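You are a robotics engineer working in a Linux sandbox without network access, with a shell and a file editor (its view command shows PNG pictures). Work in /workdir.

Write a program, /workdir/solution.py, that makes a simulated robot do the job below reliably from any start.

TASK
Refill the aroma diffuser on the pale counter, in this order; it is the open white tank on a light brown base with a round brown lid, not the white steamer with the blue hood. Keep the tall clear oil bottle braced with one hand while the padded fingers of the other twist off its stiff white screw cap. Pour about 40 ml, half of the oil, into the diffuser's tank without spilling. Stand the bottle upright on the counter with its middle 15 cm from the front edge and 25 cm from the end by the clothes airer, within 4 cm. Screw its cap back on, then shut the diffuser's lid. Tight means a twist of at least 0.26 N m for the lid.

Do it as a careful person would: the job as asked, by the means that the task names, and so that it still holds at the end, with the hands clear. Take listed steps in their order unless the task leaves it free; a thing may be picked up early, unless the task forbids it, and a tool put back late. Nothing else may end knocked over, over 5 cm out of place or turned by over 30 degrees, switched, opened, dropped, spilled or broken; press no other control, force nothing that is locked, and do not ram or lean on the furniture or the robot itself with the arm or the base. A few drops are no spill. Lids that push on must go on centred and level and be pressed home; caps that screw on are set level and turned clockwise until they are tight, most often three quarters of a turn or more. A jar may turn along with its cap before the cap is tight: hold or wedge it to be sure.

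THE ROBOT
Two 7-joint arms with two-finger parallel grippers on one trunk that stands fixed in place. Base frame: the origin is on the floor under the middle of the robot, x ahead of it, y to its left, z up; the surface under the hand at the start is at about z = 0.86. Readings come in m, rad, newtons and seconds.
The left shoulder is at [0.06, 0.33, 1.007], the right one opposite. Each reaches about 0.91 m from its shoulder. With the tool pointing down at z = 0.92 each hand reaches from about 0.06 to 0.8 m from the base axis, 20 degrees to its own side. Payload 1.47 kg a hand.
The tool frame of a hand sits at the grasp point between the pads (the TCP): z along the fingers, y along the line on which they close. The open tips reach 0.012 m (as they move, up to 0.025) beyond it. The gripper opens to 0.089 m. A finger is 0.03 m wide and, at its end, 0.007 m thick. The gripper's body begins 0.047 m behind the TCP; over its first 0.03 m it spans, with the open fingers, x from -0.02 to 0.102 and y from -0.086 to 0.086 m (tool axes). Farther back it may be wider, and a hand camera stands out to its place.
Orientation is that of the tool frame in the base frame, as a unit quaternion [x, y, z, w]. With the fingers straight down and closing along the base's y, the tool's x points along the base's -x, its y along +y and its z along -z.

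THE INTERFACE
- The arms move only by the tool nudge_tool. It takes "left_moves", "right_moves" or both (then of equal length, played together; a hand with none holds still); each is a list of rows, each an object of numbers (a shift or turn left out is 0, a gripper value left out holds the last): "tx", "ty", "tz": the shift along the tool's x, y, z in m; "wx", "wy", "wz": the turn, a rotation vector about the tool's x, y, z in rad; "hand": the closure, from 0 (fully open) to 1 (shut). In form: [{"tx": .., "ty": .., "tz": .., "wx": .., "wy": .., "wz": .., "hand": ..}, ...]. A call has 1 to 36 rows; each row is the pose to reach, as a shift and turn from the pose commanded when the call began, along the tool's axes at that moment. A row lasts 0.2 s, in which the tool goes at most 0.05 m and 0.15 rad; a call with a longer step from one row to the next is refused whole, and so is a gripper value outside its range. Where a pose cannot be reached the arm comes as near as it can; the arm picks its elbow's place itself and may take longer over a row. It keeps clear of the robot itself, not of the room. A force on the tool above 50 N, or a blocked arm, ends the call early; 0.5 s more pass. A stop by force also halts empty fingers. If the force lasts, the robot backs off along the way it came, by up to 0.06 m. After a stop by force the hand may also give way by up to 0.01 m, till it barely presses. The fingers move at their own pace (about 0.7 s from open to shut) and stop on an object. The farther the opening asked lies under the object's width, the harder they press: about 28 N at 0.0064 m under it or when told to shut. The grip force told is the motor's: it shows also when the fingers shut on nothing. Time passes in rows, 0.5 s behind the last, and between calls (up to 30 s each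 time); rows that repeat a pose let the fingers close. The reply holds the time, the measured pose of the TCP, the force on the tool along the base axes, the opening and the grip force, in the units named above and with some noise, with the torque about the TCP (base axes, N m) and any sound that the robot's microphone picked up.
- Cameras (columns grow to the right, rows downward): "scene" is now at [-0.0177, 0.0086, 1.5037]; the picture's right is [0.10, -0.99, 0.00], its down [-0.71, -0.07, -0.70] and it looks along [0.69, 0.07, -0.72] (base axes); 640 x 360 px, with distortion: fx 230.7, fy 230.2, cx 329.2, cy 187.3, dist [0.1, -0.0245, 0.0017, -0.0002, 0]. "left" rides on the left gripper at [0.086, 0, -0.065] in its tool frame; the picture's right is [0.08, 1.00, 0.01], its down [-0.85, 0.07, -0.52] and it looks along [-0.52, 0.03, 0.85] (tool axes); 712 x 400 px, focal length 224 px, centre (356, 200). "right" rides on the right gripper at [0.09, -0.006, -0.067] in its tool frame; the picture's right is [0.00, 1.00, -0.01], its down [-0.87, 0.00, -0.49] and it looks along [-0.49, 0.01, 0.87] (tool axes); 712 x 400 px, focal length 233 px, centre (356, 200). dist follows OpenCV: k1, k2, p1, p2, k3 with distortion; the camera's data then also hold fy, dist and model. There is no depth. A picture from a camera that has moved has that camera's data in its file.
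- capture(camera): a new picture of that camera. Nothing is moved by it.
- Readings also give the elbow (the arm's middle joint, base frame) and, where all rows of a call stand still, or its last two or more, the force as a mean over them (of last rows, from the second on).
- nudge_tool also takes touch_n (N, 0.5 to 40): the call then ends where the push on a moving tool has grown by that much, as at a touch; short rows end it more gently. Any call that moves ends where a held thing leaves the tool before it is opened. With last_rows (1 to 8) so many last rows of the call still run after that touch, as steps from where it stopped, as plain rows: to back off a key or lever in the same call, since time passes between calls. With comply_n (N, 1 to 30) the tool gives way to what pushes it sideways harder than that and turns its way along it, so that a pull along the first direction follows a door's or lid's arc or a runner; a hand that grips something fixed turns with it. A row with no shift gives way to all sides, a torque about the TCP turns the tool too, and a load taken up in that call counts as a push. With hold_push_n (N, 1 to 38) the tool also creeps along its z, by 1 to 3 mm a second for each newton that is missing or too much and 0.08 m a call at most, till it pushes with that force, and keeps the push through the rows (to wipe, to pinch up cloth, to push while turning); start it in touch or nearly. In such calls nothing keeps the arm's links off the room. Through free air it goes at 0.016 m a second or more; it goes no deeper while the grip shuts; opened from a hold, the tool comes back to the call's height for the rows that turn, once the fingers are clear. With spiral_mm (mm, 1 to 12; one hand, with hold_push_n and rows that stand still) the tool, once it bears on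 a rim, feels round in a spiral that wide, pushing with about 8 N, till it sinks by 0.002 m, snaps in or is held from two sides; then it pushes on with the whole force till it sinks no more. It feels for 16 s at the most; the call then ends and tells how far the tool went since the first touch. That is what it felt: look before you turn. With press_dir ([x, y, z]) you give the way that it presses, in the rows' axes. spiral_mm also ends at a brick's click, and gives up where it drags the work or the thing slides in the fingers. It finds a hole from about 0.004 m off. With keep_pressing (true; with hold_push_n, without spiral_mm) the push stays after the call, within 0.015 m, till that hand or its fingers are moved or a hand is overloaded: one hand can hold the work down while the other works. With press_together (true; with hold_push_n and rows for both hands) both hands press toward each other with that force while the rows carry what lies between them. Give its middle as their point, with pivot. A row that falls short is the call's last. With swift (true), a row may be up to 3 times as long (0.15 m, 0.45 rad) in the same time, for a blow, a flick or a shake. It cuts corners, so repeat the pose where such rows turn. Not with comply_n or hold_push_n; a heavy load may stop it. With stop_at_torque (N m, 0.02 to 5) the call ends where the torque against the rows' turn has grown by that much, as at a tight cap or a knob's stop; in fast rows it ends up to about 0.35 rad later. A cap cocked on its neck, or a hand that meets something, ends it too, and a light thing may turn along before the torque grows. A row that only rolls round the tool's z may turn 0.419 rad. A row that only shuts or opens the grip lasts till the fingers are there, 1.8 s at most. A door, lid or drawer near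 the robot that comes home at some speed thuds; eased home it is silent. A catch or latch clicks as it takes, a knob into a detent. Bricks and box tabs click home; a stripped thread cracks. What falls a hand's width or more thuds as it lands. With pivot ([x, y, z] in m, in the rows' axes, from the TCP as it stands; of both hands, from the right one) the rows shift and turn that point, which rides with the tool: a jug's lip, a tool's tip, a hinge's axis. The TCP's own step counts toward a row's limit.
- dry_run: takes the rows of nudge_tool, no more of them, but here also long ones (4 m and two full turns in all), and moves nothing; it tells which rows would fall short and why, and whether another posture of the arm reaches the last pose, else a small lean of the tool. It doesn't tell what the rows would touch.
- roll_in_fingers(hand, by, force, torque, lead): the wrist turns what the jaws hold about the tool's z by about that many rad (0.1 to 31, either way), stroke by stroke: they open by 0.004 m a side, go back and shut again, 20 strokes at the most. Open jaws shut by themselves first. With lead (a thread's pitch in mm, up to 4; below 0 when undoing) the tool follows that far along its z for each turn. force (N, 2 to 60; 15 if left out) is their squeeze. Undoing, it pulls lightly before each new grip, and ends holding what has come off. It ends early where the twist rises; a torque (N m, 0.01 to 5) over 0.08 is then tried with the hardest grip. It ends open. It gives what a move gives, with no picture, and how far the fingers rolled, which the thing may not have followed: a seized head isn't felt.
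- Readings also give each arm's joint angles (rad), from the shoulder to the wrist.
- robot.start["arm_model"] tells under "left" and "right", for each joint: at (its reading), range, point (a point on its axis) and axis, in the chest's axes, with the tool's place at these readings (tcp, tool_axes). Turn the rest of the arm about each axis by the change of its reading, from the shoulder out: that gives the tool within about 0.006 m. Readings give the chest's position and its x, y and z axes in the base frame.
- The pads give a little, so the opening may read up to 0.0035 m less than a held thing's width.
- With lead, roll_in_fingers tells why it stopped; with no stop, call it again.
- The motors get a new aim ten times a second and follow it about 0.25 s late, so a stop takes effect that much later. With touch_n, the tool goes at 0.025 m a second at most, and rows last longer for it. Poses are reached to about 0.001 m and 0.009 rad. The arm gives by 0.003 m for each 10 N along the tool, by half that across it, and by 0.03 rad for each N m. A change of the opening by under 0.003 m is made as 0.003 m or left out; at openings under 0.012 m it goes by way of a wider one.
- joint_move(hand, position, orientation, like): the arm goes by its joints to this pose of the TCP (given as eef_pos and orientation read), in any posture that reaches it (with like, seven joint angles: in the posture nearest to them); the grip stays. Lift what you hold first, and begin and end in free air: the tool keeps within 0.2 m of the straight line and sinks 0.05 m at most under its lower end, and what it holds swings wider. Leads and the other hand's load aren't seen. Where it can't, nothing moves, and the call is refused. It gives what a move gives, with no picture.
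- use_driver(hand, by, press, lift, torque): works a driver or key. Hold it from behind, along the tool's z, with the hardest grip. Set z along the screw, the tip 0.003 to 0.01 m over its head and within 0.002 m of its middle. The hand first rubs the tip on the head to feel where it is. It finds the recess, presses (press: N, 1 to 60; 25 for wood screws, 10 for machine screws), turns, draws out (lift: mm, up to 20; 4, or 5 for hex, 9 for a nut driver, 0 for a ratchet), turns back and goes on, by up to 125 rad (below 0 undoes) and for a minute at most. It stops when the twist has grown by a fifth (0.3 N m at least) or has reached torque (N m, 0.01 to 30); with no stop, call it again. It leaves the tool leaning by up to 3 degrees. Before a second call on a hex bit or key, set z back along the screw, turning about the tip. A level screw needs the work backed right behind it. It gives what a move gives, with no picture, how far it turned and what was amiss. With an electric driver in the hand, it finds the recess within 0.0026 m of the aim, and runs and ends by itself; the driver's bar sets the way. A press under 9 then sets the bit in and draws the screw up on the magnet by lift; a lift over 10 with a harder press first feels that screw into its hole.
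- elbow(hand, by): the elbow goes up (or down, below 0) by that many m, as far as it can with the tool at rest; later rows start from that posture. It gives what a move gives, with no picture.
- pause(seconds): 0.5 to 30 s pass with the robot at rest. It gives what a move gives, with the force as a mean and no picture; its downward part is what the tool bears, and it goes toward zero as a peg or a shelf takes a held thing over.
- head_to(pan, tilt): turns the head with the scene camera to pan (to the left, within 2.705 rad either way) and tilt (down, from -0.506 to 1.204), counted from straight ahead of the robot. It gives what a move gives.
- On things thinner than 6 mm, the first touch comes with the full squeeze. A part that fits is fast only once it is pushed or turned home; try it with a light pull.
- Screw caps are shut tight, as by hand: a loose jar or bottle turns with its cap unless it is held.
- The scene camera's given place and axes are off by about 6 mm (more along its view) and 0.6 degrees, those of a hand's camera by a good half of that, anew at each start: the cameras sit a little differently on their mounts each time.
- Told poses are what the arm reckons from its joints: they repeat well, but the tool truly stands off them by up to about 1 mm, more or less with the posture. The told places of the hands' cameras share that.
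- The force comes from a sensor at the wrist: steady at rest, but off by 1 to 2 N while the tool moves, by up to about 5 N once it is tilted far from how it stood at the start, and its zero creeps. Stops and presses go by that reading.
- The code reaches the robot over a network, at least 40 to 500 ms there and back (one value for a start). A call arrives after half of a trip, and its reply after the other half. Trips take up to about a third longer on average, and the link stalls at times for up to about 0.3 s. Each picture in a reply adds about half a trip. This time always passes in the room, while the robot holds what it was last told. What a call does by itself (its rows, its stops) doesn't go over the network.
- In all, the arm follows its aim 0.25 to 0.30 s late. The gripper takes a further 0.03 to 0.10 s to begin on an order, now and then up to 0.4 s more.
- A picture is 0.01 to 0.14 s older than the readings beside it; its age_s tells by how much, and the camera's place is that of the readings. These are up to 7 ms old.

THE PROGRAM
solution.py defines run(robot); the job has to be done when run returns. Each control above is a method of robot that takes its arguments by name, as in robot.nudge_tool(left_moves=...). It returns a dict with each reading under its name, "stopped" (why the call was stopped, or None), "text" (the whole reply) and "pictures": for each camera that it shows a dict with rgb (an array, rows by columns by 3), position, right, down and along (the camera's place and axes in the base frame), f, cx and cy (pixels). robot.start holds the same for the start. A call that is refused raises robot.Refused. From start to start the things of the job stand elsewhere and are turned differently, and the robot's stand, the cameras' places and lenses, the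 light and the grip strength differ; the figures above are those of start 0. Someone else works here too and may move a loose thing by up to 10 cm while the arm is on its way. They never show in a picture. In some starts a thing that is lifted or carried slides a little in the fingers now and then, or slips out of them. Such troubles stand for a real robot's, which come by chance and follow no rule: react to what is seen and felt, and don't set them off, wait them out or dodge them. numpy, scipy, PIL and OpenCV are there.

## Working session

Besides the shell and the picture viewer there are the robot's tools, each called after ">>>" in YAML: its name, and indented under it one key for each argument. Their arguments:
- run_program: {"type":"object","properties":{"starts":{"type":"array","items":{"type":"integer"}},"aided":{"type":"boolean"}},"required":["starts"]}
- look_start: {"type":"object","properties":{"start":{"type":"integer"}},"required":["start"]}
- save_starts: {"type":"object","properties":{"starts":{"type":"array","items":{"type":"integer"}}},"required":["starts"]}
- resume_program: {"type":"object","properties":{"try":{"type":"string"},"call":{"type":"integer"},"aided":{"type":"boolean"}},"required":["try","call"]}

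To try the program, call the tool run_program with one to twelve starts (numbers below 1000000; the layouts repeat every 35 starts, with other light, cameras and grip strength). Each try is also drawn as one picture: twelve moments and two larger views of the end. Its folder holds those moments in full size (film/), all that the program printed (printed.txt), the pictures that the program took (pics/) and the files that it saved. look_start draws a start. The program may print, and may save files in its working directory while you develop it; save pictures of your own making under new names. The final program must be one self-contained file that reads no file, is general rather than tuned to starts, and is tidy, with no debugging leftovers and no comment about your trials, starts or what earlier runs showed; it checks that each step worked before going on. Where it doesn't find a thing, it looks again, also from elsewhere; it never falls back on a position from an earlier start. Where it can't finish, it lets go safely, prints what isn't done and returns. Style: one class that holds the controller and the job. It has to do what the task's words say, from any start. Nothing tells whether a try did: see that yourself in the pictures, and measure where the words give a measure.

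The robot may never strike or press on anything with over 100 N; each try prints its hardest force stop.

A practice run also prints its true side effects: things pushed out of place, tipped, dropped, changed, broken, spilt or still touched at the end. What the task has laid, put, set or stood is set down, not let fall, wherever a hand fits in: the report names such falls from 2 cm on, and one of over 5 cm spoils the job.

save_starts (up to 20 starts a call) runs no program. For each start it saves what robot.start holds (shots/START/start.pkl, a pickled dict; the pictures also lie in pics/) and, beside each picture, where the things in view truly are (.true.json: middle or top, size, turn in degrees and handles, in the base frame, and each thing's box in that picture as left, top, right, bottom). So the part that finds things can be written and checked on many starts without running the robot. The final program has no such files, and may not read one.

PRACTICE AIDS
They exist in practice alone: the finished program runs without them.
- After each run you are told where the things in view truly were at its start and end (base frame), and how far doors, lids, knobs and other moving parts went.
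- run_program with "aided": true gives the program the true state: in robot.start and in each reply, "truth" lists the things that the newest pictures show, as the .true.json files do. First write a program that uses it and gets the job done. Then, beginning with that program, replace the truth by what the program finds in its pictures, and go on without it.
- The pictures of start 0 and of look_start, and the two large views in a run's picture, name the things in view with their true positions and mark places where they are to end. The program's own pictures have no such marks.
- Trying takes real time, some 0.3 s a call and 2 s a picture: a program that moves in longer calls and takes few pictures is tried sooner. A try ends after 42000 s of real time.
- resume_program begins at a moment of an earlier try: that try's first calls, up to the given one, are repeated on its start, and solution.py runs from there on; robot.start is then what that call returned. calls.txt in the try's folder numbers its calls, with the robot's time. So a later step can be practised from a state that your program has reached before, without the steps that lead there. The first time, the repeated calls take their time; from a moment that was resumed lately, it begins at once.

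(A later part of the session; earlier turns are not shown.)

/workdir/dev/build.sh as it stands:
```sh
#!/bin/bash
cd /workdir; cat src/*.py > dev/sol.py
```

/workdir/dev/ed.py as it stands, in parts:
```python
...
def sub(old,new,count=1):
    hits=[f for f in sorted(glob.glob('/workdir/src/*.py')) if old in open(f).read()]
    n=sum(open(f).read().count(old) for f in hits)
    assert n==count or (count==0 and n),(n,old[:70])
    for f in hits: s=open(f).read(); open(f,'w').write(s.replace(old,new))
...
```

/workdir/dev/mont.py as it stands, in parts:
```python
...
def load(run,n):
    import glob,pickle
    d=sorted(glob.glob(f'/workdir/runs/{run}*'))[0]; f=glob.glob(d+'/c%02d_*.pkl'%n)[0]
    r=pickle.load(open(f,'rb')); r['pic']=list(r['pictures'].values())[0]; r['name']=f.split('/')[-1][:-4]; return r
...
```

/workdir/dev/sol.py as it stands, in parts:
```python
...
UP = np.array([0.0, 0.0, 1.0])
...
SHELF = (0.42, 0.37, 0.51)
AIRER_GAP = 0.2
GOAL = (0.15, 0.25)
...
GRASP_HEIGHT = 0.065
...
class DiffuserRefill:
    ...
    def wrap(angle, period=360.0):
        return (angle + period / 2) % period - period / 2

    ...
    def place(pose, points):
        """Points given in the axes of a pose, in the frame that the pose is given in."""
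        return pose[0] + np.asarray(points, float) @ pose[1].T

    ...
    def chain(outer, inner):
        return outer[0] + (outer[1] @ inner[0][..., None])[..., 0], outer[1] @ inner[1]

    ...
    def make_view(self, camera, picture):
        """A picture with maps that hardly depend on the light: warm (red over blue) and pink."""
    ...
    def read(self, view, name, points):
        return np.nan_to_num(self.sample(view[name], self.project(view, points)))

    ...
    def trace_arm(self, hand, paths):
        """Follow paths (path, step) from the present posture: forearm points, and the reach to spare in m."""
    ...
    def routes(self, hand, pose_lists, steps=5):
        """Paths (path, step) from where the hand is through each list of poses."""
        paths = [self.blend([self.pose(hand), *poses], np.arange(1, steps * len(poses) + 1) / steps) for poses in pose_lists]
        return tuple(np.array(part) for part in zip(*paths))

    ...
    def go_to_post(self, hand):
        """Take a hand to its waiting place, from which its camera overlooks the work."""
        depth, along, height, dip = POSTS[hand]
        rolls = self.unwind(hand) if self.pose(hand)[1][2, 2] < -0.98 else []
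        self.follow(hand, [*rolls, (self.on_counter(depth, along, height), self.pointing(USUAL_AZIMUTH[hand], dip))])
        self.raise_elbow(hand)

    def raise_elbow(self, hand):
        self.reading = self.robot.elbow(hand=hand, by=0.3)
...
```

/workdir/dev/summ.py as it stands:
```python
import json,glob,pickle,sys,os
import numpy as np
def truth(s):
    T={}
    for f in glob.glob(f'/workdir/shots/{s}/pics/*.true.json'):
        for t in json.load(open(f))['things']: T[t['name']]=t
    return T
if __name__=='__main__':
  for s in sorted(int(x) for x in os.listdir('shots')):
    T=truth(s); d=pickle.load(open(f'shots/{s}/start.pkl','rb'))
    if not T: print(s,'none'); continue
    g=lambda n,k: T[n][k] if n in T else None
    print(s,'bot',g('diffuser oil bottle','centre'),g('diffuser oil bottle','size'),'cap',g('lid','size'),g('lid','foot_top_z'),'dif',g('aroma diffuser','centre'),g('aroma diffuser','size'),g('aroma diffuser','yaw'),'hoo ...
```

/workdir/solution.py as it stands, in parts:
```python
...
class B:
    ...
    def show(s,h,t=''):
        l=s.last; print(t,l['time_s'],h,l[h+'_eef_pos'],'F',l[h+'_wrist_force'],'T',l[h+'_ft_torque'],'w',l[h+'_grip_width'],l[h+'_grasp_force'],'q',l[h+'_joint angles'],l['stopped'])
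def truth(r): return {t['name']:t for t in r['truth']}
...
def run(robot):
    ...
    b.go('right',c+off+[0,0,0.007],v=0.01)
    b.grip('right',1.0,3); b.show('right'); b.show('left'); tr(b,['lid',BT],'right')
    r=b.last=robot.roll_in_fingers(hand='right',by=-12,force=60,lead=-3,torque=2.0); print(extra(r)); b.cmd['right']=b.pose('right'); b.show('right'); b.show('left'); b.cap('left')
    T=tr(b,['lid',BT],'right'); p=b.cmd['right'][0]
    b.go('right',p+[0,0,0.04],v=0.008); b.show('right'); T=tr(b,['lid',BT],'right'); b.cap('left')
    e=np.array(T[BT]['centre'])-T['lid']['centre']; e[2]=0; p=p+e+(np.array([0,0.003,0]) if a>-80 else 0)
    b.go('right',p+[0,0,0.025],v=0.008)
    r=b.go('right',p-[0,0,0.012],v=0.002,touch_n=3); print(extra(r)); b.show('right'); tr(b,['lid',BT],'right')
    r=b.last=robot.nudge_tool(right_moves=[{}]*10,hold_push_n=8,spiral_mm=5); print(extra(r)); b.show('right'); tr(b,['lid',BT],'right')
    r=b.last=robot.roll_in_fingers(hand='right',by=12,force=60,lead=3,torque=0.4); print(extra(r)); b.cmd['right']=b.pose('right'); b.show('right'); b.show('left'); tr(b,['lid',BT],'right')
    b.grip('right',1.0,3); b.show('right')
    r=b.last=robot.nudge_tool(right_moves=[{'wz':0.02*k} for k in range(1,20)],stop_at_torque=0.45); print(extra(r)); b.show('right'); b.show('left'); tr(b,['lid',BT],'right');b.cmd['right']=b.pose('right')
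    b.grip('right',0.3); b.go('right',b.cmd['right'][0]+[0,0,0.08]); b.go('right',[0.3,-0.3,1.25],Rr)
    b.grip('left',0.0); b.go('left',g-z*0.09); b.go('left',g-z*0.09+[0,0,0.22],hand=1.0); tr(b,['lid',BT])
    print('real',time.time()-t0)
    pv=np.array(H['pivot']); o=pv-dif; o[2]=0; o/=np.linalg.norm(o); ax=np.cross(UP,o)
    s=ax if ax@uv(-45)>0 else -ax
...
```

```bash
cd /workdir && cat src/50_take.py src/55_cap.py src/60_pour.py src/70_lid.py src/80_job.py
```

```text
    # ------------------------------------------------------------------ looking round

    def survey(self):
        """Calibrate the hand cameras, then find the counter and what stands on it."""
        views = [self.make_view(*pair) for pair in self.robot.start["pictures"].items()]
        for view in views:
            if view["camera"] in HANDS:
                self.calibrate_camera(view)
        pan, tilt = self.reading["head pan, tilt"]
        for glance in (0.4, -0.4, None):
            if self.fit_counter(views, COUNTER_HEIGHT) > 0.1:
                break
            if glance is None:
                raise RuntimeError("the counter's corner was not found")
            self.reading = self.robot.head_to(pan=pan + glance, tilt=tilt + 0.15)
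            views.append(self.look("scene"))
        for hand in HANDS[::-1]:
            self.go_to_post(hand)
        later = [self.look(camera) for camera in CAMERAS]
        self.fit_counter(views + later, COUNTER_HEIGHT)
        self.neighbours = self.find_neighbours(views + later)
        self.find_diffuser(later)

    def find_diffuser(self, views):
        """Find the open diffuser where it was last seen or anywhere else; tells how far its tank has moved."""
        known = [] if self.diffuser is None else [self.diffuser]
        for pan in (0.3, -0.3, None):
            state, match = max((self.fit_diffuser(views, guess) for guess in [*known, self.spot_diffuser(views)]),
                               key=lambda pair: pair[1])
            if match > 0.4:
                self.diffuser = state
                return np.linalg.norm(state[:2] - known[0][:2]) if known else 0.0
            if pan is None:
                raise RuntimeError("the diffuser was not found")
            self.reading = self.robot.head_to(pan=pan, tilt=0.7)
            views = [self.look("scene"), self.look("right")]

    def find_bottle(self, cameras=("left",)):
        """Foot and yaw of the standing bottle, looked for from the waiting places too if need be."""
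        for attempt in range(3):
            foot, yaw, match = self.fit_bottle([self.look(camera) for camera in cameras], self.counter_places(0, 0.008))
            if match > 0.12:
                return foot, yaw
            if attempt == 0:
                for hand in HANDS:
                    self.shift(hand, -0.05 * self.pose(hand)[1][:, 2])
                    self.go_to_post(hand)
            else:
                self.follow("left", [(self.on_counter(0.2, 0.2, 0.33), self.pointing(-80, 35))])
            cameras = HANDS
        raise RuntimeError("the bottle was not found standing")

    # ------------------------------------------------------------------ taking the bottle

    def approach_poses(self, foot, azimuth):
        """The left hand's stations on its way to the bottle; the last is the grasp."""
        grasp, between = foot + GRASP_HEIGHT * UP, (azimuth - 85) / 2
        return [(grasp - back * self.heading(a) + rise * UP, self.pointing(a))
                for a, back, rise in ((between, 0.17, 0.1), (azimuth, 0.125, 0.04), (azimuth, 0.08, 0), (azimuth, 0.001, 0))]

    def above_cap(self, foot, twist=0.0, rise=0.0):
        return foot + (CAP_GRIP_HEIGHT + rise) * UP, self.pointing(USUAL_AZIMUTH["right"] + twist, 90)

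    def rate_grasps(self, feet, azimuths):
        """The room for the left hand to take the bottle from these sides and for the right to reach its cap."""
        ways = self.routes("left", [self.approach_poses(*pair) for pair in zip(feet, azimuths)], 3)
        tops = self.routes("right", [[self.above_cap(foot, rise=0.05)] for foot in feet])
        return np.minimum(self.rate_paths("left", ways, OPEN_HAND_BALLS, self.neighbours),
                          self.rate_paths("right", tops, HAND_BALLS, self.neighbours, first=-1))

    def take_bottle(self):
        """Close the left hand on two flat sides of the bottle, looking anew at each station on the way."""
        station, seen = 0, None
        for _ in range(24):
            foot, yaw = self.find_bottle()
            if station and np.linalg.norm(foot - seen) > 0.025:
                self.shift("left", 0.04 * UP - 0.05 * self.pose("left")[1][:, 2])
                station = 0
                continue
            seen = foot
            if station >= 2:
                self.corner[2] = foot[2]
            if station == 0:
                faces = self.wrap(yaw + 90, 90) - 90
                skews = np.array([0, -4, 4, -8, 8])
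                room = self.rate_grasps([foot] * len(skews), faces + skews)
                best = np.argmax(np.minimum(room, 0.015) - 0.001 * np.abs(skews))
                if room[best] < 0.01:
                    self.reset_bottle(foot, yaw)
                    continue
                azimuth, skew = faces + skews[best], skews[best]
            azimuth += self.wrap(yaw + skew - azimuth, 90)
            poses = self.approach_poses(foot, azimuth)
            if station < len(poses) - 1:
                self.follow("left", [poses[station]], 0.12)
                station += 1
            elif self.follow("left", [(poses[-1][0] - 0.06 * self.heading(azimuth), poses[-1][1]), poses[-1]], touch=8) \
                    or not self.close_on_bottle(foot, azimuth - skew):
                self.grip("left", 0.0)
                self.follow("left", poses[-2::-1], 0.1)
                station = 0
            else:
                return
        raise RuntimeError("the bottle could not be taken")

    def close_on_bottle(self, foot, yaw):
        self.held = self.chain(self.inverse(self.pose("left")), (foot, self.turn(UP, yaw)))
        self.held[0][1] = 0
        if self.grip("left", 1.0) < 0.055:
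            return False
        self.held, match = self.fit_held(self.look("left"))
        return match > 0.12

    def reset_bottle(self, foot, yaw):
        """With the right hand on its cap, stand the bottle so that the left hand can get at it."""
        options = self.grid(np.arange(-0.12, 0.05, 0.04), np.arange(-0.12, 0.13, 0.04), [-100, -88, -76])
        feet = foot + options * [1, 1, 0]
        depth = (feet - self.corner) @ self.counter_axes[:, 0]
        room = np.min([self.rate_grasps(feet, options[:, 2]), depth - 0.08, np.full(len(feet), 0.018),
                       self.room_distance(feet + 0.09 * UP, self.neighbours) - 0.06], 0)
        twists = self.wrap(options[:, 2] - yaw, 90)
        best = np.argmax(room - 0.05 * np.linalg.norm(options[:, :2], axis=1) - 1e-4 * np.abs(options[:, 2] + 88))
        first, last = -twists[best] / 2, twists[best] / 2
        for _ in range(4):
            self.follow("right", [self.above_cap(foot, first, 0.06)])
            seen, (foot, _) = foot, self.find_bottle(HANDS)
            if np.linalg.norm(foot - seen) < 0.015:
                break
        self.follow("right", [self.above_cap(foot, first, rise) for rise in (0.04, 0)], 0.05)
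        if self.grip("right", 1.0) > 0.03:
            goal = np.array([*feet[best, :2], foot[2]])
            self.follow("right", [self.above_cap(foot, first, 0.008), self.above_cap(goal, last, 0.008)], 0.06, 25)
            self.shift("right", -0.012 * UP, speed=0.008, touch=4)
        self.grip("right", 0.0)
        self.shift("right", 0.05 * UP)
        self.go_to_post("right")

    # ------------------------------------------------------------------ the cap

    def bottle_pose(self):
        return self.chain(self.pose("left"), self.held)

    def on_neck(self, rise=0.0):
        """The right hand's pose on the cap of the held bottle, or so far above it."""
        return self.place(self.bottle_pose(), self.neck_offset + (CAP_GRIP_HEIGHT + rise) * UP), self.pointing(USUAL_AZIMUTH["right"], 90)

    def holds_cap(self):
        return abs(self.width("right") - 2 * CAP_RADIUS) < 0.005

    def unscrew_cap(self):
        self.follow("right", [self.on_neck(0.05)])
        self.follow("right", [self.on_neck()], 0.05)
        for _ in range(3):
            self.grip("right", 1.0)
            if not self.holds_cap():
                raise RuntimeError("the fingers missed the cap")
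            self.reading = self.robot.roll_in_fingers(hand="right", by=-12, force=60, lead=-3, torque=2.0)
            if "come off" in (self.reading["stopped"] or ""):
                break
        self.neck_offset = self.place(self.inverse(self.bottle_pose()), self.pose("right")[0]) * [1, 1, 0]
        self.grip("right", 1.0)
        if self.shift("right", 0.04 * UP, touch=10) or not self.holds_cap():
            raise RuntimeError("the cap did not come off")
        self.go_to_post("right")

    def seat_cap(self):
        """Lower the cap over the neck. Where it lands on the rim, the torque tells which way to go."""
        for _ in range(8):
            self.follow("right", [self.on_neck(0.036)], 0.05)
            self.reading = self.robot.pause(seconds=0.5)
            free = np.array(self.reading["right_ft_torque"])
            self.follow("right", [self.on_neck(-0.006)], 0.01, touch=5)
            if self.pose("right")[0][2] < self.on_neck(0.016)[0][2]:
                return
            self.shift("right", -0.003 * UP, speed=0.01)
            lean = np.cross(UP, np.array(self.reading["right_ft_torque"]) - free)
            self.shift("right", 0.007 * UP, speed=0.03)
            self.neck_offset = self.neck_offset + 0.002 * self.unit(lean) @ self.bottle_pose()[1]
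        raise RuntimeError("the cap does not go over the neck")

    def screw_cap_on(self):
        if not self.holds_cap():
            raise RuntimeError("the cap has slipped from the fingers")
        self.follow("right", [self.on_neck(0.06)])
        self.seat_cap()
        for _ in range(3):
            self.reading = self.robot.roll_in_fingers(hand="right", by=12, force=60, lead=3, torque=CAP_TORQUE)
            if "rose to the torque" in (self.reading["stopped"] or ""):
                break
        else:
            raise RuntimeError("the cap does not get tight")
        self.grip("right", 0.0)
        self.shift("right", 0.04 * UP)
        self.go_to_post("right")
        self.release_bottle()

    def release_bottle(self):
        self.grip("left", 0.0)
        self.held = None
        self.shift("left", -0.085 * self.pose("left")[1][:, 2], speed=0.06)
        self.go_to_post("left")

    # ------------------------------------------------------------------ pouring

    def pour_poses(self, plans, tilts):
        """Bottle poses (plan, step) with the mouth over the tank.

        A plan is (azimuth of the pour, the bottle's yaw from that, the mouth's height over the rim,
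        its shifts away from the lid and short of the middle, and the bow of the way there in x, y, z).
        """
        toward, tilts = self.heading(plans[:, :1]), np.asarray(tilts, float)[None]
        axes = self.turn(np.cross(UP, toward), tilts) @ self.turn(UP, plans[:, :1] + plans[:, 1:2])
        rim = self.place(self.diffuser_poses(self.diffuser)[0], [-1, 0, 0] * plans[:, None, 3:4] + RIM_HEIGHT * UP)
        away = np.maximum(POUR_START - tilts, 0)[..., None] * 0.002
        mouth = rim + (plans[:, None, 2:3] + away) * UP - (plans[:, None, 4:5] + away) * toward
        return mouth - MOUTH_HEIGHT * axes[..., 2], axes

    def carry_poses(self, plans, bottle, steps=9):
        """Bottle poses (plan, step) from a pose that is tilted straight ahead to the tank, at that same tilt."""
        share = np.arange(1, steps + 1) / steps
        first = self.azimuth(bottle[1][:, 2])
        pour = first + (plans[:, :1] - first) * share
        axes = (self.turn(np.cross(UP, self.heading(pour)), CARRY_TILT) @ self.turn(UP, pour + plans[:, 1:2] * share))
        grasp = GRASP_HEIGHT * UP, np.eye(3)
        start, end = self.chain(bottle, grasp)[0], self.chain(self.pour_poses(plans, [CARRY_TILT]), grasp)[0]
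        way = start + (end - start) * share[:, None] + plans[:, None, 5:] * np.sin(np.pi * share)[:, None]
        return way - GRASP_HEIGHT * axes[..., 2], axes

    def plan_pour(self):
        """The plan that leaves room for hand and bottle and keeps the mouth low over the tank's middle."""
        def room(plans, first=0):
            poses = zip(self.carry_poses(plans, self.bottle_pose()), self.pour_poses(plans, [POUR_START, 107]))
            paths = self.chain([np.concatenate(parts, 1) for parts in poses], self.inverse(self.held))
            return self.rate_paths("left", paths, self.loaded_balls(), self.neighbours, first=first)

        def score(plans, first=0):
            plans[:, 2:5] = np.clip(plans[:, 2:5], [0.042, 0, 0.008], [0.1, 0.014, 0.022])
            return (np.minimum(room(plans, first), 0.02) - plans[:, 2:5] @ [0.15, 0.4, 0] - 0.4 * np.abs(plans[:, 4] - 0.012)
                    - 0.01 * np.linalg.norm(plans[:, 5:], axis=1) - 5e-5 * np.abs(self.wrap(plans[:, 1], 90)))

        plans = self.grid(np.arange(-170, 130, 10), np.arange(-105, 106, 15), [0.045, 0.09], [0.008], [0.014], [0], [0], [0])
        plans[:, 0] -= plans[:, 1]
        bows = self.grid([0], [0], [0], [0], [0], [0, -0.07, -0.14], [0, -0.08, 0.08, 0.16], [0.01, 0.06, 0.11])
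        values, found = score(plans, -3), []
        for _ in range(4):
            plan = plans[values.argmax()]
            values[np.abs(plans[:, :2] - plan[:2]).max(1) < 30] = -np.inf
            plan, _ = self.search(lambda rows: score(rows, -3), plan, [8, 10, 0.015, 0.005, 0.004, 0, 0, 0], 8, 64)
            plan = plan + bows[score(plan + bows).argmax()]
            found.append(self.search(score, plan, [2, 2, 0.004, 0.001, 0.001, 0.03, 0.03, 0.02], 6, 64))
            if found[-1][1] > 0.01:
                break
        self.found = found
        plan = max(found, key=lambda pair: pair[1])[0][None]
        return plan, room(plan)[0]

    def loaded_balls(self):
        return np.vstack([OPEN_HAND_BALLS, np.c_[self.place(self.held, BOTTLE_BALLS[:, :3]), BOTTLE_BALLS[:, 3]]])

    def carry(self, poses, speed=0.12, spin=30.0):
        """Move the held bottle through poses (step)."""
        self.follow("left", list(zip(*self.chain(poses, self.inverse(self.held)))), speed, spin)

    def ready_poses(self, *tilts):
        """Bottle poses (step) in the free air over the front of the counter, tilted straight ahead."""
        axes = self.turn(UP, -85) @ self.turn([0, 1, 0], np.array(tilts, float))
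        return self.on_counter(0.14, 0.26, 0.2) - GRASP_HEIGHT * axes[..., 2], axes

    def check_hold(self):
        """See how the bottle sits in the fingers now; gives the view."""
        view = self.look("left")
        held, match = self.fit_held(view)
        if match > 0.12:
            self.held = held
        return view

    def pour_oil(self):
        self.shift("left", 0.03 * UP, speed=0.04)
        self.check_hold()
        self.carry(self.ready_poses(30, CARRY_TILT))
        self.check_hold()
        for _ in range(3):
            self.raise_elbow("left")
            self.find_diffuser([self.look(camera) for camera in ("scene", "right")])
            plan, room = self.plan_pour()
            if room < 0.003:
                raise RuntimeError("there is no room to pour")
            way = [part[0] for part in self.carry_poses(plan, self.bottle_pose())]
            self.carry(way)
            self.check_hold()
            if self.find_diffuser([self.look("right")]) < 0.015:
                self.tip(plan, 103.0)
                done = True
            else:
                done = False
            self.carry([np.concatenate([part[::-1], end]) for part, end in zip(way, self.ready_poses(CARRY_TILT))])
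            self.check_hold()
            if done:
                break
        self.carry(self.ready_poses(0))
        self.raise_elbow("left")

    def tip(self, plan, tilt):
        def through(tilts, spin):
            self.carry([part[0] for part in self.pour_poses(plan, tilts)], spin=spin)

        through([82, POUR_START], 20)
        through([tilt], 8)
        self.reading = self.robot.pause(seconds=1.5)
        through([POUR_START], 25)
        through([82, CARRY_TILT], 25)

    def stand_bottle(self):
        self.check_hold()
        goal = self.on_counter(*GOAL)
        self.carry((goal[None] + 0.012 * UP, self.turn(UP, np.array([-88.0]))))
        self.check_hold()
        self.carry((goal[None] + 0.007 * UP, self.turn(UP, np.array([-88.0]))))
        if not self.shift("left", -0.025 * UP, speed=0.008, touch=4):
            raise RuntimeError("the bottle did not meet the counter")
        self.check_hold()
        self.neighbours.append((goal, 0.045, CAP_TOP))

    # ------------------------------------------------------------------ the diffuser's lid

    def lid_poses(self, axes, angles):
        """Tool poses that put the lowest edge of the shut fingertips behind the lid's tab at these angles."""
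        edge = axes @ [-0.014 * np.clip(5 * axes[2, 0], -1, 1), 0, SHUT_TIP]
        poses = []
        for angle in angles:
            lid = self.diffuser_poses(np.r_[self.diffuser[:4], angle, self.diffuser[5:]])[1]
            cos, sin, _ = 0.007 * self.heading(angle)
            poses.append((self.place(lid, [-TAB_PUSH - cos, 0, TAB_BACK + sin]) - edge, axes))
        return poses

    def lid_stations(self, hand, axes):
        """The hand's way to the open lid's tab, by a place from which its camera sees the diffuser."""
        behind = self.lid_poses(axes, [self.diffuser[4] + 12])[0][0]
        return [(behind + 0.07 * UP - 0.06 * axes[:, 2] * [1, 1, 0], axes), (behind + 0.035 * UP, axes), (behind, axes)]

    def plan_lid(self):
        """The hand and its axes for pushing the tab: it has room, and it points nearly along the hinge."""
        sides, skews, dips = self.grid([-90, 90], np.arange(-42, 43, 7), np.arange(10, 91, 10)).T
        options = self.pointing(self.diffuser[3] + sides + skews, dips)
        askew = np.abs(options[:, :, 2] @ self.heading(self.diffuser[3])) + np.abs(skews) / 200
        found = []
        for hand in HANDS:
            paths = self.routes(hand, [self.lid_stations(hand, axes) + self.lid_poses(axes, [50, 0]) for axes in options])
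            room = self.rate_paths(hand, paths, HAND_BALLS, self.neighbours, lid=False)
            values = np.minimum(room, 0.025) - 0.03 * askew + 2e-5 * dips
            found.append((values.max(), room[values.argmax()], hand, options[values.argmax()]))
            self.found = getattr(self, "found2", []) + [(*found[-1][:3], np.c_[sides, skews, dips][values.argmax()])]
            self.found2 = self.found
        return max(found, key=lambda entry: entry[0])[1:]

    def shut_lid(self):
        self.find_diffuser([self.look(camera) for camera in CAMERAS])
        room, hand, axes = self.plan_lid()
        if room < 0:
            raise RuntimeError("the lid is out of reach")
        lookout = self.lid_stations(hand, axes)[0]
        self.follow(hand, [lookout])
        self.find_diffuser([self.look(camera) for camera in HANDS])
        self.grip(hand, 1.0)
        self.follow(hand, self.lid_stations(hand, axes)[1:2])
        if not self.follow(hand, self.lid_poses(axes, np.linspace(self.diffuser[4] + 12, 8, 14)), 0.04, touch=6):
            self.follow(hand, self.lid_poses(axes, [0, -6]), 0.008, touch=5)
        self.follow(hand, [(self.pose(hand)[0] + rise * UP - 0.01 * self.heading(self.diffuser[3]), axes)
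                           for rise in (0.02, 0.12)] + [lookout], 0.1)
        self.grip(hand, 0.0)
        self.go_to_post(hand)
        self.diffuser[4] = 0
        self.find_diffuser([self.look(camera) for camera in CAMERAS])

    # ------------------------------------------------------------------ the job

    def run(self):
        self.survey()
        self.take_bottle()
        self.unscrew_cap()
        self.pour_oil()
        self.stand_bottle()
        self.screw_cap_on()
        self.shut_lid()


def run(robot):
    DiffuserRefill(robot).run()
```

```bash
cd /workdir && cat dev/mock.py dev/ed.py dev/lay.py dev/mont.py; ls runs | tail; ls dev
```

```text
# kinematic mock: checks planning/motion logic with true places, no pictures
from mont import *; from lay import *; import time,sol,traceback
from scipy.spatial.transform import Rotation as Rot
np.set_printoptions(precision=2,suppress=True,linewidth=200); UP=np.array([0,0,1.])
class Bot:
    class Refused(Exception): pass
    def __init__(s,st): s.start=st; s.r={k:v for k,v in st.items() if k!='pictures'}; s.t=0; s.worst={}
    def nudge_tool(s,touch_n=None,**kw):
        (k,rows),=kw.items(); h=k.split('_')[0]; J=s.J; assert len(rows)<=36
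        A=np.array([[r.get(c,0) for c in('tx','ty','tz','wx','wy','wz')] for r in rows]); R=Rot.from_rotvec(np.vstack([[0,0,0],A[:,3:]]))
        assert np.linalg.norm(np.diff(np.vstack([[0,0,0],A[:,:3]]),axis=0),axis=1).max()<=.05 and (R[:-1].inv()*R[1:]).magnitude().max()<=(.15 if np.abs(A[:,:5]).max()>0 else .419)
        P=J.chain(J.pose(h),(A[:,:3],R[1:].as_matrix())); fa,sp=J.trace_arm(h,(P[0][None],P[1][None])); q=J.dbg[-1]
        room=J.rate_paths(h,(P[0][None],P[1][None]),J.loaded_balls()[np.r_[:13,14:19]] if h=='left' and J.held is not None else sol.HAND_BALLS,s.nb)[0]
        who=[f.name for f in traceback.extract_stack() if f.filename.endswith('sol.py')][1]
        s.worst[who]=min(s.worst.get(who,99),int(room*1e3))
        if room<-.002 and os.environ.get('V'): print('   ',who,h,int(room*1e3),J.why())
        (p,Rm),_,_=J.arm_frames(h,q); s.r=dict(s.r); s.r.update({h+'_eef_pos':p[0],h+'_orientation':Rot.from_matrix(Rm[0]).as_quat(),h+'_joint angles':q[0],'stopped':None})
        if 'hand' in rows[-1]: s.r[h+'_grip_width']=max(.089*(1-rows[-1]['hand']),.066 if h=='left' else .037)
        if touch_n and touch_n<=5 and who!='shut_lid': s.r['stopped']='the force on the tool changed'
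        s.t+=.2*len(rows)+.7; return s.r
    def elbow(s,hand,by):
        J=s.J; lo,hi=np.transpose(s.start['arm_model'][hand]['range']); P=J.pose(hand); P=(P[0][None,None],P[1][None,None])
        for _ in range(40):
            q=np.array(s.r[hand+'_joint angles'])[None]; tool,pt,ln=J.arm_frames(hand,q)
            n=np.linalg.svd(np.concatenate([np.cross(ln,tool[0][:,None]-pt),ln],2)[0].T)[2][-1]; g=np.cross(ln[0,:3],pt[0,3]-pt[0,:3])[:,2]@n[:3]
            q2=q[0]+n*np.clip(g*10,-.1,.1)
            if np.min([q2-lo,hi-q2])<.05: break
            s.r=J.reading=dict(s.r,**{hand+'_joint angles':q2}); J.trace_arm(hand,P); s.r[hand+'_joint angles']=J.dbg[-1][0]
        s.t+=2; return s.r
    def roll_in_fingers(s,**k): s.t+=30; return dict(s.r,stopped='come off, rose to the torque')
    def pause(s,seconds): s.t+=seconds; return s.r
class M(sol.DiffuserRefill):
    def look(s,c): return None
    def rate_paths(s,*a,**k):
        r=super().rate_paths(*a,**k); s.last=(a,k,r)
        if os.environ.get('V') and len(r)>1 and r.max()<.01 and 'plan_pour' not in [f.name for f in traceback.extract_stack()]: print('  plan',a[0],len(r),int(r.max()*1e3),s.why())
        return r
    def why(s):
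        (h,P,balls,things),k,r=s.last; i=r.argmax(); P=(P[0][i:i+1],P[1][i:i+1]); fa,sp=s.trace_arm(h,P); f=k.get('first',0)
        c=np.concatenate([P[0][:,:,None]+balls[:,:3]@P[1].swapaxes(2,3),fa],2)[0,f:]; d=s.room_distance(c,things,k.get('lid',True))-np.r_[balls[:,3],.048,.048,.052,.06,.075,.048,.048]
        if sp[0,f:].min()<d.min(): j=sp[0,f:].argmin(); return 'spare',int(j),len(c),s.dbg[f:][j][0]
        j,b=np.unravel_index(d.argmin(),d.shape); return 'ball',int(b if b<len(balls) else b-len(balls)+100),int(j),(c[j,b]-s.corner)@s.counter_axes,s.dbg[f:][j][0]
    def survey(s):
        for h in('right','left'): s.go_to_post(h)
    def find_diffuser(s,*a,**k): return 0
    def find_bottle(s,*a,**k): return s.bot
    def fit_held(s,v): return s.held,1
    def plan_pour(s):
        r=super().plan_pour(); s.log.append(('pour',int(r[1]*1e3),(r[0][0]*[1,1,1e3,1e3,1e3,1e2,1e2,1e2]).round().astype(int).tolist())); return r
    def plan_lid(s):
        r=super().plan_lid(); f=max(s.found,key=lambda e:e[0]); s.log.append((f[2],int(f[1]*1e3),f[3].astype(int).tolist())); return r
    def grip(s,h,c):
        if h=='right' and s.held is None and len(s.neighbours)==2:
            if c: s.g=s.pose(h)
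            else: p,R=s.pose(h); d=(p-s.g[0])*[1,1,0]; a=s.azimuth(R[:,0])-s.azimuth(s.g[1][:,0]); s.bot=(s.bot[0]+d,s.bot[1]+a); s.log.append(('reset',(d[:2]*100).round().tolist(),int(s.wrap(a))))
        return super().grip(h,c)
if __name__=='__main__':
  for n in [int(a) for a in sys.argv[1:]] or range(35):
    if not truth(n): continue
    K,T=truejob(n); b=Bot(K.robot.start); J=b.J=M(b); J.log=[]; b.nb=list(K.neighbours)
    for k in('corner','counter_axes','diffuser','neighbours'): setattr(J,k,getattr(K,k))
    J.bot=np.array(T['diffuser oil bottle']['centre'])-[0,0,.1065],T['diffuser oil bottle']['yaw']
    try: J.run()
    except RuntimeError as e: J.log.append(str(e))
    print(n,int(b.t),list(b.worst.values()),str(J.log).replace(' ',''))
import glob
def sub(old,new,count=1):
    hits=[f for f in sorted(glob.glob('/workdir/src/*.py')) if old in open(f).read()]
    n=sum(open(f).read().count(old) for f in hits)
    assert n==count or (count==0 and n),(n,old[:70])
    for f in hits: s=open(f).read(); open(f,'w').write(s.replace(old,new))
def method(name,new):
    import re
    for f in sorted(glob.glob('/workdir/src/*.py')):
        s=open(f).read(); m=re.search(r'^(    @\w+\n)?    def %s\(.*?(?=^    (@|def |# ---)|^\ndef |\Z)'%name,s,re.S|re.M)
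        if m: open(f,'w').write(s[:m.start()]+(new.strip('\n')+'\n\n' if new else '')+s[m.end():]); return
    assert 0,name
from summ import *
def corner(T):
    c=T['grooming counter']; a=np.radians(c['yaw']); u=np.array([np.cos(a),np.sin(a)]); v=np.array([u[1],-u[0]])
    return np.array(c['centre'][:2])+1.4*u-0.31*v
if __name__=='__main__':
  names={}
  for s in range(35):
    T=truth(s)
    if not T: continue
    D=T['aroma diffuser']; d=np.array(D['centre'][:2]); b=np.array(T['diffuser oil bottle']['centre'][:2])
    print(s,d,'L %.2f R %.2f'%(np.linalg.norm(d-[.06,.33]),np.linalg.norm(d-[.06,-.33])),'H %d'%((D['yaw']+90+180)%360-180),'bot',b,'R %.2f'%np.linalg.norm(b-[.06,-.33]),'%d'%((T['diffuser oil bottle']['yaw']+125)%90-125),'sep %.2f'%np.linalg.norm(b-d))
    a=np.radians(T['grooming counter']['yaw']-90); A=np.array([[np.cos(a),np.sin(a)],[np.sin(a),-np.cos(a)]])
    for n,t in T.items():
        if 'centre' in t and 'size' in t:
            c=A@(np.array(t['centre'][:2])-corner(T))
            if -0.7<c[1]<1.0: names.setdefault(n,[]).append([*c,t['centre'][2]-T['grooming counter']['foot_top_z'][1],*t['size']])
  for n,v in names.items(): v=np.array(v); print(n,len(v),v[:,:3].min(0).round(2),v[:,:3].max(0).round(2),v[0,3:])
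def truejob(s):
    from mont import job
    J=job(s); T=truth(s); z0=T['grooming counter']['foot_top_z'][1]; D=T['aroma diffuser']
    J.corner=np.r_[corner(T),z0]; J.counter_axes=J.turn([0,0,1],T['grooming counter']['yaw']-90)
    J.diffuser=np.array([*D['centre'][:2],z0,D['yaw']+90,T['aroma diffuser hood']['now'],0,0])
    J.neighbours=[(J.on_counter(.37,.62),.085,.24),(J.on_counter(.48,.14),.035,.18)]
    return J,T
import cv2,numpy as np,sys
def mont(ims,cols,out):
    h=max(i.shape[0] for i in ims); w=max(i.shape[1] for i in ims)
    rows=(len(ims)+cols-1)//cols
    M=np.zeros((rows*h,cols*w,3),np.uint8)
    for k,i in enumerate(ims):
        M[k//cols*h:k//cols*h+i.shape[0],k%cols*w:k%cols*w+i.shape[1]]=i
    cv2.imwrite(out,M)
def lab(im,t):
    im=im.copy(); cv2.putText(im,str(t),(4,18),0,0.6,(0,0,0),3); cv2.putText(im,str(t),(4,18),0,0.6,(0,255,255),1); return im
def pics(run,names,cols=3,crop=None,fx=1.0,out='/workdir/view/a.jpg'):
    import glob
    d=glob.glob(f'/workdir/runs/{run}*')[0]+'/pics/'; ims=[]
    for n in names:
        f=glob.glob(d+(('%03d'%n) if isinstance(n,int) else n)+'*.png')[0]; im=cv2.imread(f)
        if crop: im=im[crop[1]:crop[3],crop[0]:crop[2]]
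        ims.append(lab(cv2.resize(im,None,fx=fx,fy=fx,interpolation=cv2.INTER_CUBIC),f.split('/')[-1][:-4]))
    mont(ims,cols,out)
def load(run,n):
    import glob,pickle
    d=sorted(glob.glob(f'/workdir/runs/{run}*'))[0]; f=glob.glob(d+'/c%02d_*.pkl'%n)[0]
    r=pickle.load(open(f,'rb')); r['pic']=list(r['pictures'].values())[0]; r['name']=f.split('/')[-1][:-4]; return r
def caps(run,ns,cols=3,crop=None,fx=1.0,out='/workdir/view/a.jpg'):
    ims=[]
    for n in ns:
        r=load(run,n); im=r['pic']['rgb'][:,:,::-1]
        if crop: im=im[crop[1]:crop[3],crop[0]:crop[2]]
        ims.append(lab(cv2.resize(im,None,fx=fx,fy=fx,interpolation=cv2.INTER_CUBIC),r['name']))
    mont(ims,cols,out)
def proj(p,X):
    X=np.asarray(X,float)-p['position']; z=X@p['along']; x=X@p['right']/z; y=X@p['down']/z
    if 'dist' in p:
        k1,k2,p1,p2,k3=p['dist']; r=x*x+y*y; g=1+k1*r+k2*r*r+k3*r**3
        x,y=x*g+2*p1*x*y+p2*(r+2*x*x),y*g+p1*(r+2*y*y)+2*p2*x*y
    return np.stack([p['cx']+p['f']*x,p['cy']+p.get('fy',p['f'])*y],-1)
def ortho(p,o,ex,ey,xr,yr,s=4000,grid=0.01):
    xs=np.arange(xr[0],xr[1],1/s); ys=np.arange(yr[1],yr[0],-1/s)
    X=np.array(o)+xs[None,:,None]*np.array(ex)+ys[:,None,None]*np.array(ey); u=(proj(p,X)-0.5).astype(np.float32)
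    im=cv2.remap(p['rgb'][:,:,::-1],u[...,0],u[...,1],cv2.INTER_CUBIC)
    for gx in np.arange(np.ceil(xr[0]/grid),xr[1]/grid):
        for gy in np.arange(np.ceil(yr[0]/grid),yr[1]/grid):
            c=(int(round((gx*grid-xr[0])*s)),int(round((yr[1]-gy*grid)*s))); cv2.circle(im,c,1,(0,0,255) if gx==0 or gy%5==0 else (0,200,0),-1)
            if gx==np.ceil(xr[0]/grid): cv2.putText(im,str(int(gy)),(c[0]+2,c[1]+4),0,0.35,(255,0,0),1)
    return im
def job(s):
    import sol,types,pickle
    st=pickle.load(open(f'/workdir/shots/{s}/start.pkl','rb')); J=sol.DiffuserRefill(types.SimpleNamespace(start=st))
    for h in sol.HANDS: J.calibrate_camera(J.make_view(h,st['pictures'][h]))
    return J
003_start0
004_start0
005_start0
006_start2
006_start6
base.py
build.sh
e1.py
e2.py
e3.py
e4.py
ed.py
k1.py
k2.py
k3.py
k4.py
kin.py
lay.py
mock.py
mont.py
old_spot.txt
sol.py
summ.py
summ2.py
t1.py
t2.py
t3.py
t4.py
```

View /workdir/start0/pics/000_scene.png

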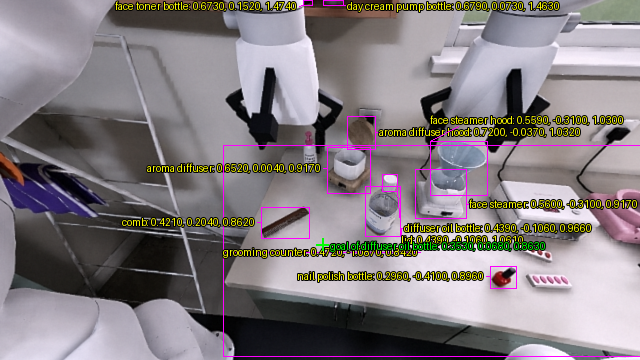

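```bash
cd /workdir/dev && python - <<'E'
from ed import *
sub('''        self.raise_elbow(hand)

    def raise_elbow''','''        if hand == "left":
            self.raise_elbow(hand)

    def raise_elbow''')
sub('AIRER_GAP = 0.2','AIRER_GAP = 0.28')
E
./build.sh && time python mock.py 2>&1 | cut -c1-220 | head -40; python lay.py | tail -22 | cut -c1-150
```

```text
0 217 [56, 18, 59, 21, 1, 1, 37] [('reset',[-0.0,0.0],43),('pour',21,[-13,-90,42,0,12,0,0,0]),('right',37,[90,0,40])]
1 199 [14, 14, 59, 14, 0, 0, 20] [('pour',22,[-1,-90,42,0,12,0,0,0]),('left',20,[-90,42,50])]
2 198 [53, 18, 36, 20, 0, 0, 21] [('pour',20,[-13,-90,45,0,12,0,0,0]),('left',26,[-90,0,10])]
4 216 [52, 18, 59, 4, 0, -19, -201] [('reset',[-4.0,-0.0],-36),('pour',22,[-21,-90,42,0,12,0,0,0]),('right',24,[90,28,60])]
5 216 [56, 18, 59, 20, 0, 0, 28] [('reset',[-4.0,-0.0],16),('pour',20,[-21,-90,45,0,12,0,0,0]),('left',28,[-90,35,50])]
6 193 [56, 18, 59, 21, 1, 0, -4777] [('pour',22,[-11,-90,42,0,12,0,0,0]),('right',23,[90,7,50]),'therighthanddidnotgetwhereitshould']
7 218 [59, 18, 34, 14, 0, -12, 13] [('reset',[0.0,0.0],-37),('pour',15,[10,-52,100,0,12,0,0,0]),('right',17,[-90,-42,60])]
8 219 [56, 18, 59, 21, 1, 0, 13] [('reset',[-0.0,0.0],-39),('pour',21,[36,-19,42,0,12,0,0,0]),('right',17,[-90,0,40])]
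9 193 [13, 18, 59, 19, 0, 0, 18] [('pour',21,[-16,-70,42,0,12,0,0,0]),('right',25,[90,14,50])]
10 196 [20, 16, 59, 18, 0, 0, -27] [('pour',20,[-23,-90,43,0,12,0,0,0]),('right',38,[90,0,60])]
11 197 [59, 18, 59, 21, 0, -9, 22] [('pour',21,[3,0,42,0,12,0,0,0]),('right',28,[-90,-7,60])]
12 217 [6, 18, 28, 21, 1, 0, 26] [('reset',[-0.0,-0.0],-33),('pour',21,[0,-90,42,0,12,0,0,0]),('left',37,[-90,0,20])]
13 218 [56, 18, 59, 20, 1, 0, 26] [('reset',[0.0,-0.0],38),('pour',20,[-37,-90,45,0,12,0,0,0]),('left',37,[-90,0,20])]
14 215 [56, 18, 59, 21, 0, -13, 20] [('reset',[-8.0,-4.0],1),('pour',21,[-30,-90,42,0,12,0,0,0]),('right',25,[90,14,20])]
15 215 [59, 17, 59, 19, 1, 1, 32] [('reset',[-0.0,0.0],21),('pour',21,[-13,-90,42,0,12,0,0,0]),('right',31,[90,-7,50])]
16 198 [21, 18, 59, 15, 1, 1, 27] [('pour',21,[-2,-90,42,0,12,0,0,0]),('left',27,[-90,14,20])]
17 218 [56, 18, 36, 21, 0, -4, 30] [('reset',[-0.0,-0.0],18),('pour',22,[-9,-90,42,0,12,0,0,0]),('left',32,[-90,35,10])]
18 76 [59, 14, 56, 15] [('pour',2,[-113,43,54,0,8,0,-8,12]),'thereisnoroomtopour']
19 197 [59, 18, 59, 21, 0, 1, 18] [('pour',21,[-11,-90,42,0,12,0,0,0]),('right',18,[90,0,50])]
20 197 [59, 15, 59, 16, 0, 0, 21] [('pour',22,[-18,-90,42,0,12,0,0,0]),('right',58,[90,0,60])]
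21 218 [59, 19, 59, 21, 1, 1, 20] [('reset',[-0.0,0.0],34),('pour',20,[48,-16,43,0,12,0,1,-2]),('right',29,[-90,0,50])]
22 198 [7, 18, 59, 14, 0, -23, 8] [('pour',20,[-14,-90,45,0,12,0,0,0]),('left',18,[-90,-21,10])]
24 200 [10, 16, 59, 17, 0, -10, 26] [('pour',20,[19,-89,43,0,12,0,0,0]),('left',25,[-90,-21,40])]
26 198 [56, 18, 59, 21, 0, 0, 19] [('pour',22,[13,-90,42,0,12,0,0,0]),('right',19,[90,0,40])]
27 186 [28, 18, 59, 20, 0, 0] [('reset',[0.0,0.0],21),('pour',20,[-9,-90,45,0,12,0,0,0]),('left',-5,[-90,0,40]),'thelidisoutofreach']
28 197 [17, 18, 59, 21, 1, 1, 43] [('pour',22,[11,-90,42,0,12,0,0,0]),('right',23,[90,0,50])]
29 199 [56, 18, 59, 21, 1, 0, 22] [('pour',20,[40,-11,42,0,12,0,0,0]),('right',32,[-90,0,40])]
30 197 [56, 18, 59, 19, 1, 0, 2] [('pour',20,[-4,-54,92,0,12,0,1,0]),('right',8,[-90,-21,50])]
31 197 [27, 18, 59, 20, 1, 0, 29] [('pour',20,[-11,-90,42,0,12,0,0,0]),('right',34,[90,0,50])]
32 200 [56, 18, 54, 19, 0, 0, 15] [('pour',19,[-8,-90,44,0,12,0,0,0]),('left',13,[-90,14,40])]
33 194 [18, 18, 53, 10, 0, 0, 34] [('pour',21,[-48,0,42,0,12,0,2,3]),('left',36,[90,0,50])]
34 196 [55, 18, 59, 17, 0, 0, -5] [('pour',17,[-46,35,100,0,12,0,0,1]),('left',2,[90,35,20])]
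21 [ 0.707 -0.025] L 0.74 R 0.72 H 144 bot [ 0.464 -0.105] R 0.46 -123 sep 0.26
22 [ 0.624 -0.01 ] L 0.66 R 0.65 H 27 bot [0.436 0.026] R 0.52 -90 sep 0.19
24 [0.685 0.042] L 0.69 R 0.73 H 82 bot [ 0.486 -0.05 ] R 0.51 -66 sep 0.22
26 [ 0.762 -0.086] L 0.82 R 0.74 H -87 bot [ 0.463 -0.192] R 0.43 -74 sep 0.32
27 [ 0.673 -0.146] L 0.78 R 0.64 H 29 bot [ 0.482 -0.19 ] R 0.44 -109 sep 0.20
28 [0.696 0.019] L 0.71 R 0.73 H -69 bot [ 0.505 -0.065] R 0.52 -82 sep 0.21
29 [ 0.709 -0.001] L 0.73 R 0.73 H 133 bot [ 0.472 -0.08 ] R 0.48 -109 sep 0.25
30 [ 0.728 -0.211] L 0.86 R 0.68 H 89 bot [ 0.447 -0.173] R 0.42 -106 sep 0.28
31 [ 0.649 -0.057] L 0.70 R 0.65 H -32 bot [ 0.484 -0.081] R 0.49 -71 sep 0.17
32 [0.717 0.032] L 0.72 R 0.75 H 47 bot [ 0.506 -0.12 ] R 0.49 -64 sep 0.26
33 [0.631 0.002] L 0.66 R 0.66 H -141 bot [ 0.475 -0.099] R 0.47 -76 sep 0.19
34 [0.783 0.047] L 0.78 R 0.82 H -158 bot [ 0.483 -0.016] R 0.53 -63 sep 0.31
diffuser oil bottle 32 [0.23 0.35 0.11] [0.28 0.48 0.11] [0.076 0.076 0.213]
aroma diffuser 32 [0.35 0.27 0.06] [0.55 0.47 0.06] [0.13  0.13  0.115]
lid 32 [0.23 0.35 0.2 ] [0.28 0.48 0.2 ] [0.038 0.038 0.03 ]
day cream pump bottle 3 [0.47 0.23 0.6 ] [0.48 0.23 0.6 ] [0.048 0.048 0.134]
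face toner bottle 1 [0.47 0.15 0.61] [0.47 0.15 0.61] [0.058 0.036 0.156]
comb 20 [0.19 0.08 0.  ] [0.31 0.15 0.  ] [0.166 0.038 0.004]
nail polish bottle 22 [0.09 0.73 0.04] [0.11 0.75 0.04] [0.032 0.032 0.072]
face steamer 14 [0.36 0.62 0.06] [0.38 0.62 0.06] [0.13  0.13  0.115]
nail tip holder 1 [0.21 0.81 0.01] [0.21 0.81 0.01] [0.09  0.03  0.018]
hand cream pump bottle 1 [0.48 0.14 0.07] [0.48 0.14 0.07] [0.051 0.051 0.142]
real	1m18.739s
user	1m18.235s
sys	0m0.635s
```

```bash
cd /workdir/dev && cat > harness.py <<'E'


# ======================= dev harness
import pickle, traceback, time, os
np.set_printoptions(precision=3, suppress=True, linewidth=220)
LOG = open("log.txt", "w")
def log(*a): print(*a, file=LOG, flush=True)
def mm(v): return (np.asarray(v) * 1e3).round(1).tolist()

class Proxy:
    def __init__(s, robot, start):
        s._r, s.start, s.Refused, s.n, s.t, s.truth = robot, start, robot.Refused, 0, 0.0, {}
        s.note(robot.start)
    def note(s, r):
        s.t = r.get("time_s", s.t)
        for t in r.get("truth") or []: s.truth[t["name"]] = dict(t, call=s.n)
    def __getattr__(s, name):
        def call(**k):
            r = getattr(s._r, name)(**k); s.n += 1; s.note(r)
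            who = [f.name for f in traceback.extract_stack() if f.name not in ("call", "wrapped", "run", "<module>", "<listcomp>", "follow", "look") and f.filename == call.__code__.co_filename]
            short = {a: (len(v) if a.endswith("moves") else v) for a, v in k.items()}
            extra = [l for l in r.get("text", "").split("\n") if any(w in l for w in ("heard", "leant", "short", "left the", "rolled", "slid"))]
            hand = k.get("hand") or ("left" if "left_moves" in k else "right" if "right_moves" in k else None)
            st = ""
            if hand: st = "p%s w%.1f F%s" % (np.array(r[hand + "_eef_pos"]), r[hand + "_grip_width"] * 1e3, np.round(r[hand + "_wrist_force"], 1))
            log("#%d t%.1f %s %s %s %s %s %s" % (s.n, s.t, "/".join(dict.fromkeys(who)), name, list(short.values()), st, r.get("stopped") or "", extra or ""))
            return r
        return call

class Dev(DiffuserRefill):
    shots = 0
    def state(s): return {k: v for k, v in s.__dict__.items() if k not in ("robot", "dbg")}
    def look(s, camera):
        r = s.robot.capture(camera=camera); Dev.shots += 1
        who = [f.name for f in traceback.extract_stack() if f.name not in ("look", "<listcomp>")][-1]
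        rd = {k: v for k, v in s.reading.items() if k not in ("pictures", "arm_model")}
        pickle.dump(dict(pictures={camera: r["pictures"][camera]}, truth=dict(s.robot.truth), call=s.robot.n, state=dict(s.state(), reading=rd)), open("c%02d_%s_%s.pkl" % (Dev.shots, camera, who), "wb"))
        log("   shot", Dev.shots)
        return s.make_view(camera, r["pictures"][camera])
    def follow(s, hand, poses, *a, **k):
        s.trace_arm(hand, s.routes(hand, [poses], 6)); q = s.dbg[-1][0]
        try: return super().follow(hand, poses, *a, **k)
        finally:
            real = np.array(s.reading[hand + "_joint angles"])
            if np.abs(real - q).max() > 0.06: log("   joints", real.round(2), "predicted", q.round(2))
    def fit_bottle(s, views, places):
        r = super().fit_bottle(views, places); t = s.robot.truth.get("diffuser oil bottle")
        log("   bottle", r[0], "yaw %.1f match %.2f" % r[1:], *(("err", mm(r[0] + [0, 0, .1065] - t["centre"]), round(s.wrap(r[1] - t["yaw"], 90), 1), "age", s.robot.n - t["call"]) if t else ()))
        return r
    def fit_held(s, view):
        r = super().fit_held(view); t = s.robot.truth.get("diffuser oil bottle"); b = s.chain(view["tool"], r[0])
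        log("   held", mm(s.place(r[0], GRASP_HEIGHT * UP)), r[0][1][:, 2], "match %.2f" % r[1], *(("err(tool)", mm((s.place(b, .1065 * UP) - t["centre"]) @ view["tool"][1]), "age", s.robot.n - t["call"]) if t else ()))
        return r
    def find_diffuser(s, *a, **k):
        r = super().find_diffuser(*a, **k); t = s.robot.truth.get("aroma diffuser"); h = s.robot.truth.get("aroma diffuser hood"); d = s.diffuser
        log("   diffuser", d, *(("err", mm(d[:3] + [0, 0, .0575] - t["centre"]), round(s.wrap(d[3] - 90 - t["yaw"]), 1), "lid", h and h["now"], "age", s.robot.n - t["call"]) if t else ()))
        return r
    def plan_pour(s):
        r = super().plan_pour(); log("   pour plan", r); return r
    def plan_lid(s):
        r = super().plan_lid(); log("   lid plan", r[:2], r[2][:, 2]); return r
    def tip(s, plan, tilt, *a, **k):
        if CFG.get("DRY"): return log("   (dry) tip", tilt)
        return super().tip(plan, tilt, *a, **k)

def phase(name):
    def wrapped(s, *a, **k):
        if CFG.get("FROM") and not getattr(Dev, "live", False):
            if name != CFG["FROM"]: return
            Dev.live = True
        if name == CFG.get("STOP"): raise SystemError("stop")
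        pickle.dump((s.state(), s.robot.n), open("state_%s.pkl" % name, "wb")); log("==", name, "after call", s.robot.n, "cpu %.0f" % time.process_time())
        return getattr(DiffuserRefill, name)(s, *a, **k)
    setattr(Dev, name, wrapped)
for _n in ("survey", "take_bottle", "unscrew_cap", "pour_oil", "stand_bottle", "screw_cap_on", "shut_lid"): phase(_n)

def run(robot):
    old = "/workdir/runs/%s/" % CFG.get("TRY")
    start = pickle.load(open(old + "start.pkl", "rb")) if CFG.get("FROM") else robot.start
    pickle.dump(start, open("start.pkl", "wb"))
    J = Dev(Proxy(robot, start))
    if CFG.get("FROM"):
        state, J.robot.n = pickle.load(open(old + "state_%s.pkl" % CFG["FROM"], "rb")); J.__dict__.update(state)
    try: exec(open("/workdir/dev/" + CFG["EXP"]).read(), dict(globals(), J=J)) if CFG.get("EXP") else J.run()
    except Exception as e:
        log(traceback.format_exc()); print("FAILED", repr(e)[:200])
    print("calls", J.robot.n, "t", J.robot.t)
E
cat > mk.sh <<'E'
#!/bin/bash
# dev build: mk.sh "DRY=1, FROM='x', TRY='007_start0'"
cd /workdir; cat src/*.py > dev/sol.py; (cat dev/sol.py; echo; echo "CFG = dict($1)"; cat dev/harness.py) > solution.py; python -m py_compile solution.py
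E
chmod +x mk.sh; ./mk.sh "DRY=1"; cd ..; python - <<'E'
import json,glob
t=json.load(open(glob.glob('/workdir/shots/0/pics/*scene*.true.json')[0])); print(type(t), str(t)[:900])
E
head -5 runs/006_start2/calls.txt | cut -c1-200
```

```text
<class 'dict'> {'time_s': 0.0, 'things': [{'name': 'diffuser oil bottle', 'centre': [0.439, -0.106, 0.966], 'size': [0.076, 0.076, 0.213], 'yaw': -132.0, 'tilt': 0, 'foot_top_z': [0.86, 1.073], 'box': [365, 186, 400, 236]}, {'name': 'aroma diffuser', 'centre': [0.652, 0.004, 0.917], 'size': [0.13, 0.13, 0.115], 'yaw': -121.0, 'tilt': 0, 'foot_top_z': [0.86, 0.975], 'box': [327, 147, 370, 193]}, {'name': 'grooming counter', 'centre': [0.472, -1.087, 0.842], 'size': [2.8, 0.62, 0.035], 'yaw': 88.0, 'tilt': 0, 'foot_top_z': [0.825, 0.86], 'box': [223, 145, 682, 356]}, {'name': 'aroma diffuser hood', 'centre': [0.72, -0.037, 1.032], 'handles': [[0.704, -0.028, 1.095]], 'moves': 'turns', 'axis': [0.51, 0.86, 0.0], 'pivot': [0.7, -0.025, 0.976], 'now': 90.2, 'shut_open': [0.0, 95.0], 'box': [347, 116, 375, 149]}, {'name': 'lid', 'centre': [0.439, -0.106, 1.061], 'size': [0.038, 0.038, 0.03], 'yaw': -132.0, '
1 2.0 s nudge_tool
2 4.7 s joint_move
3 4.8 s capture
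4 6.0 s nudge_tool
5 6.0 s capture
```

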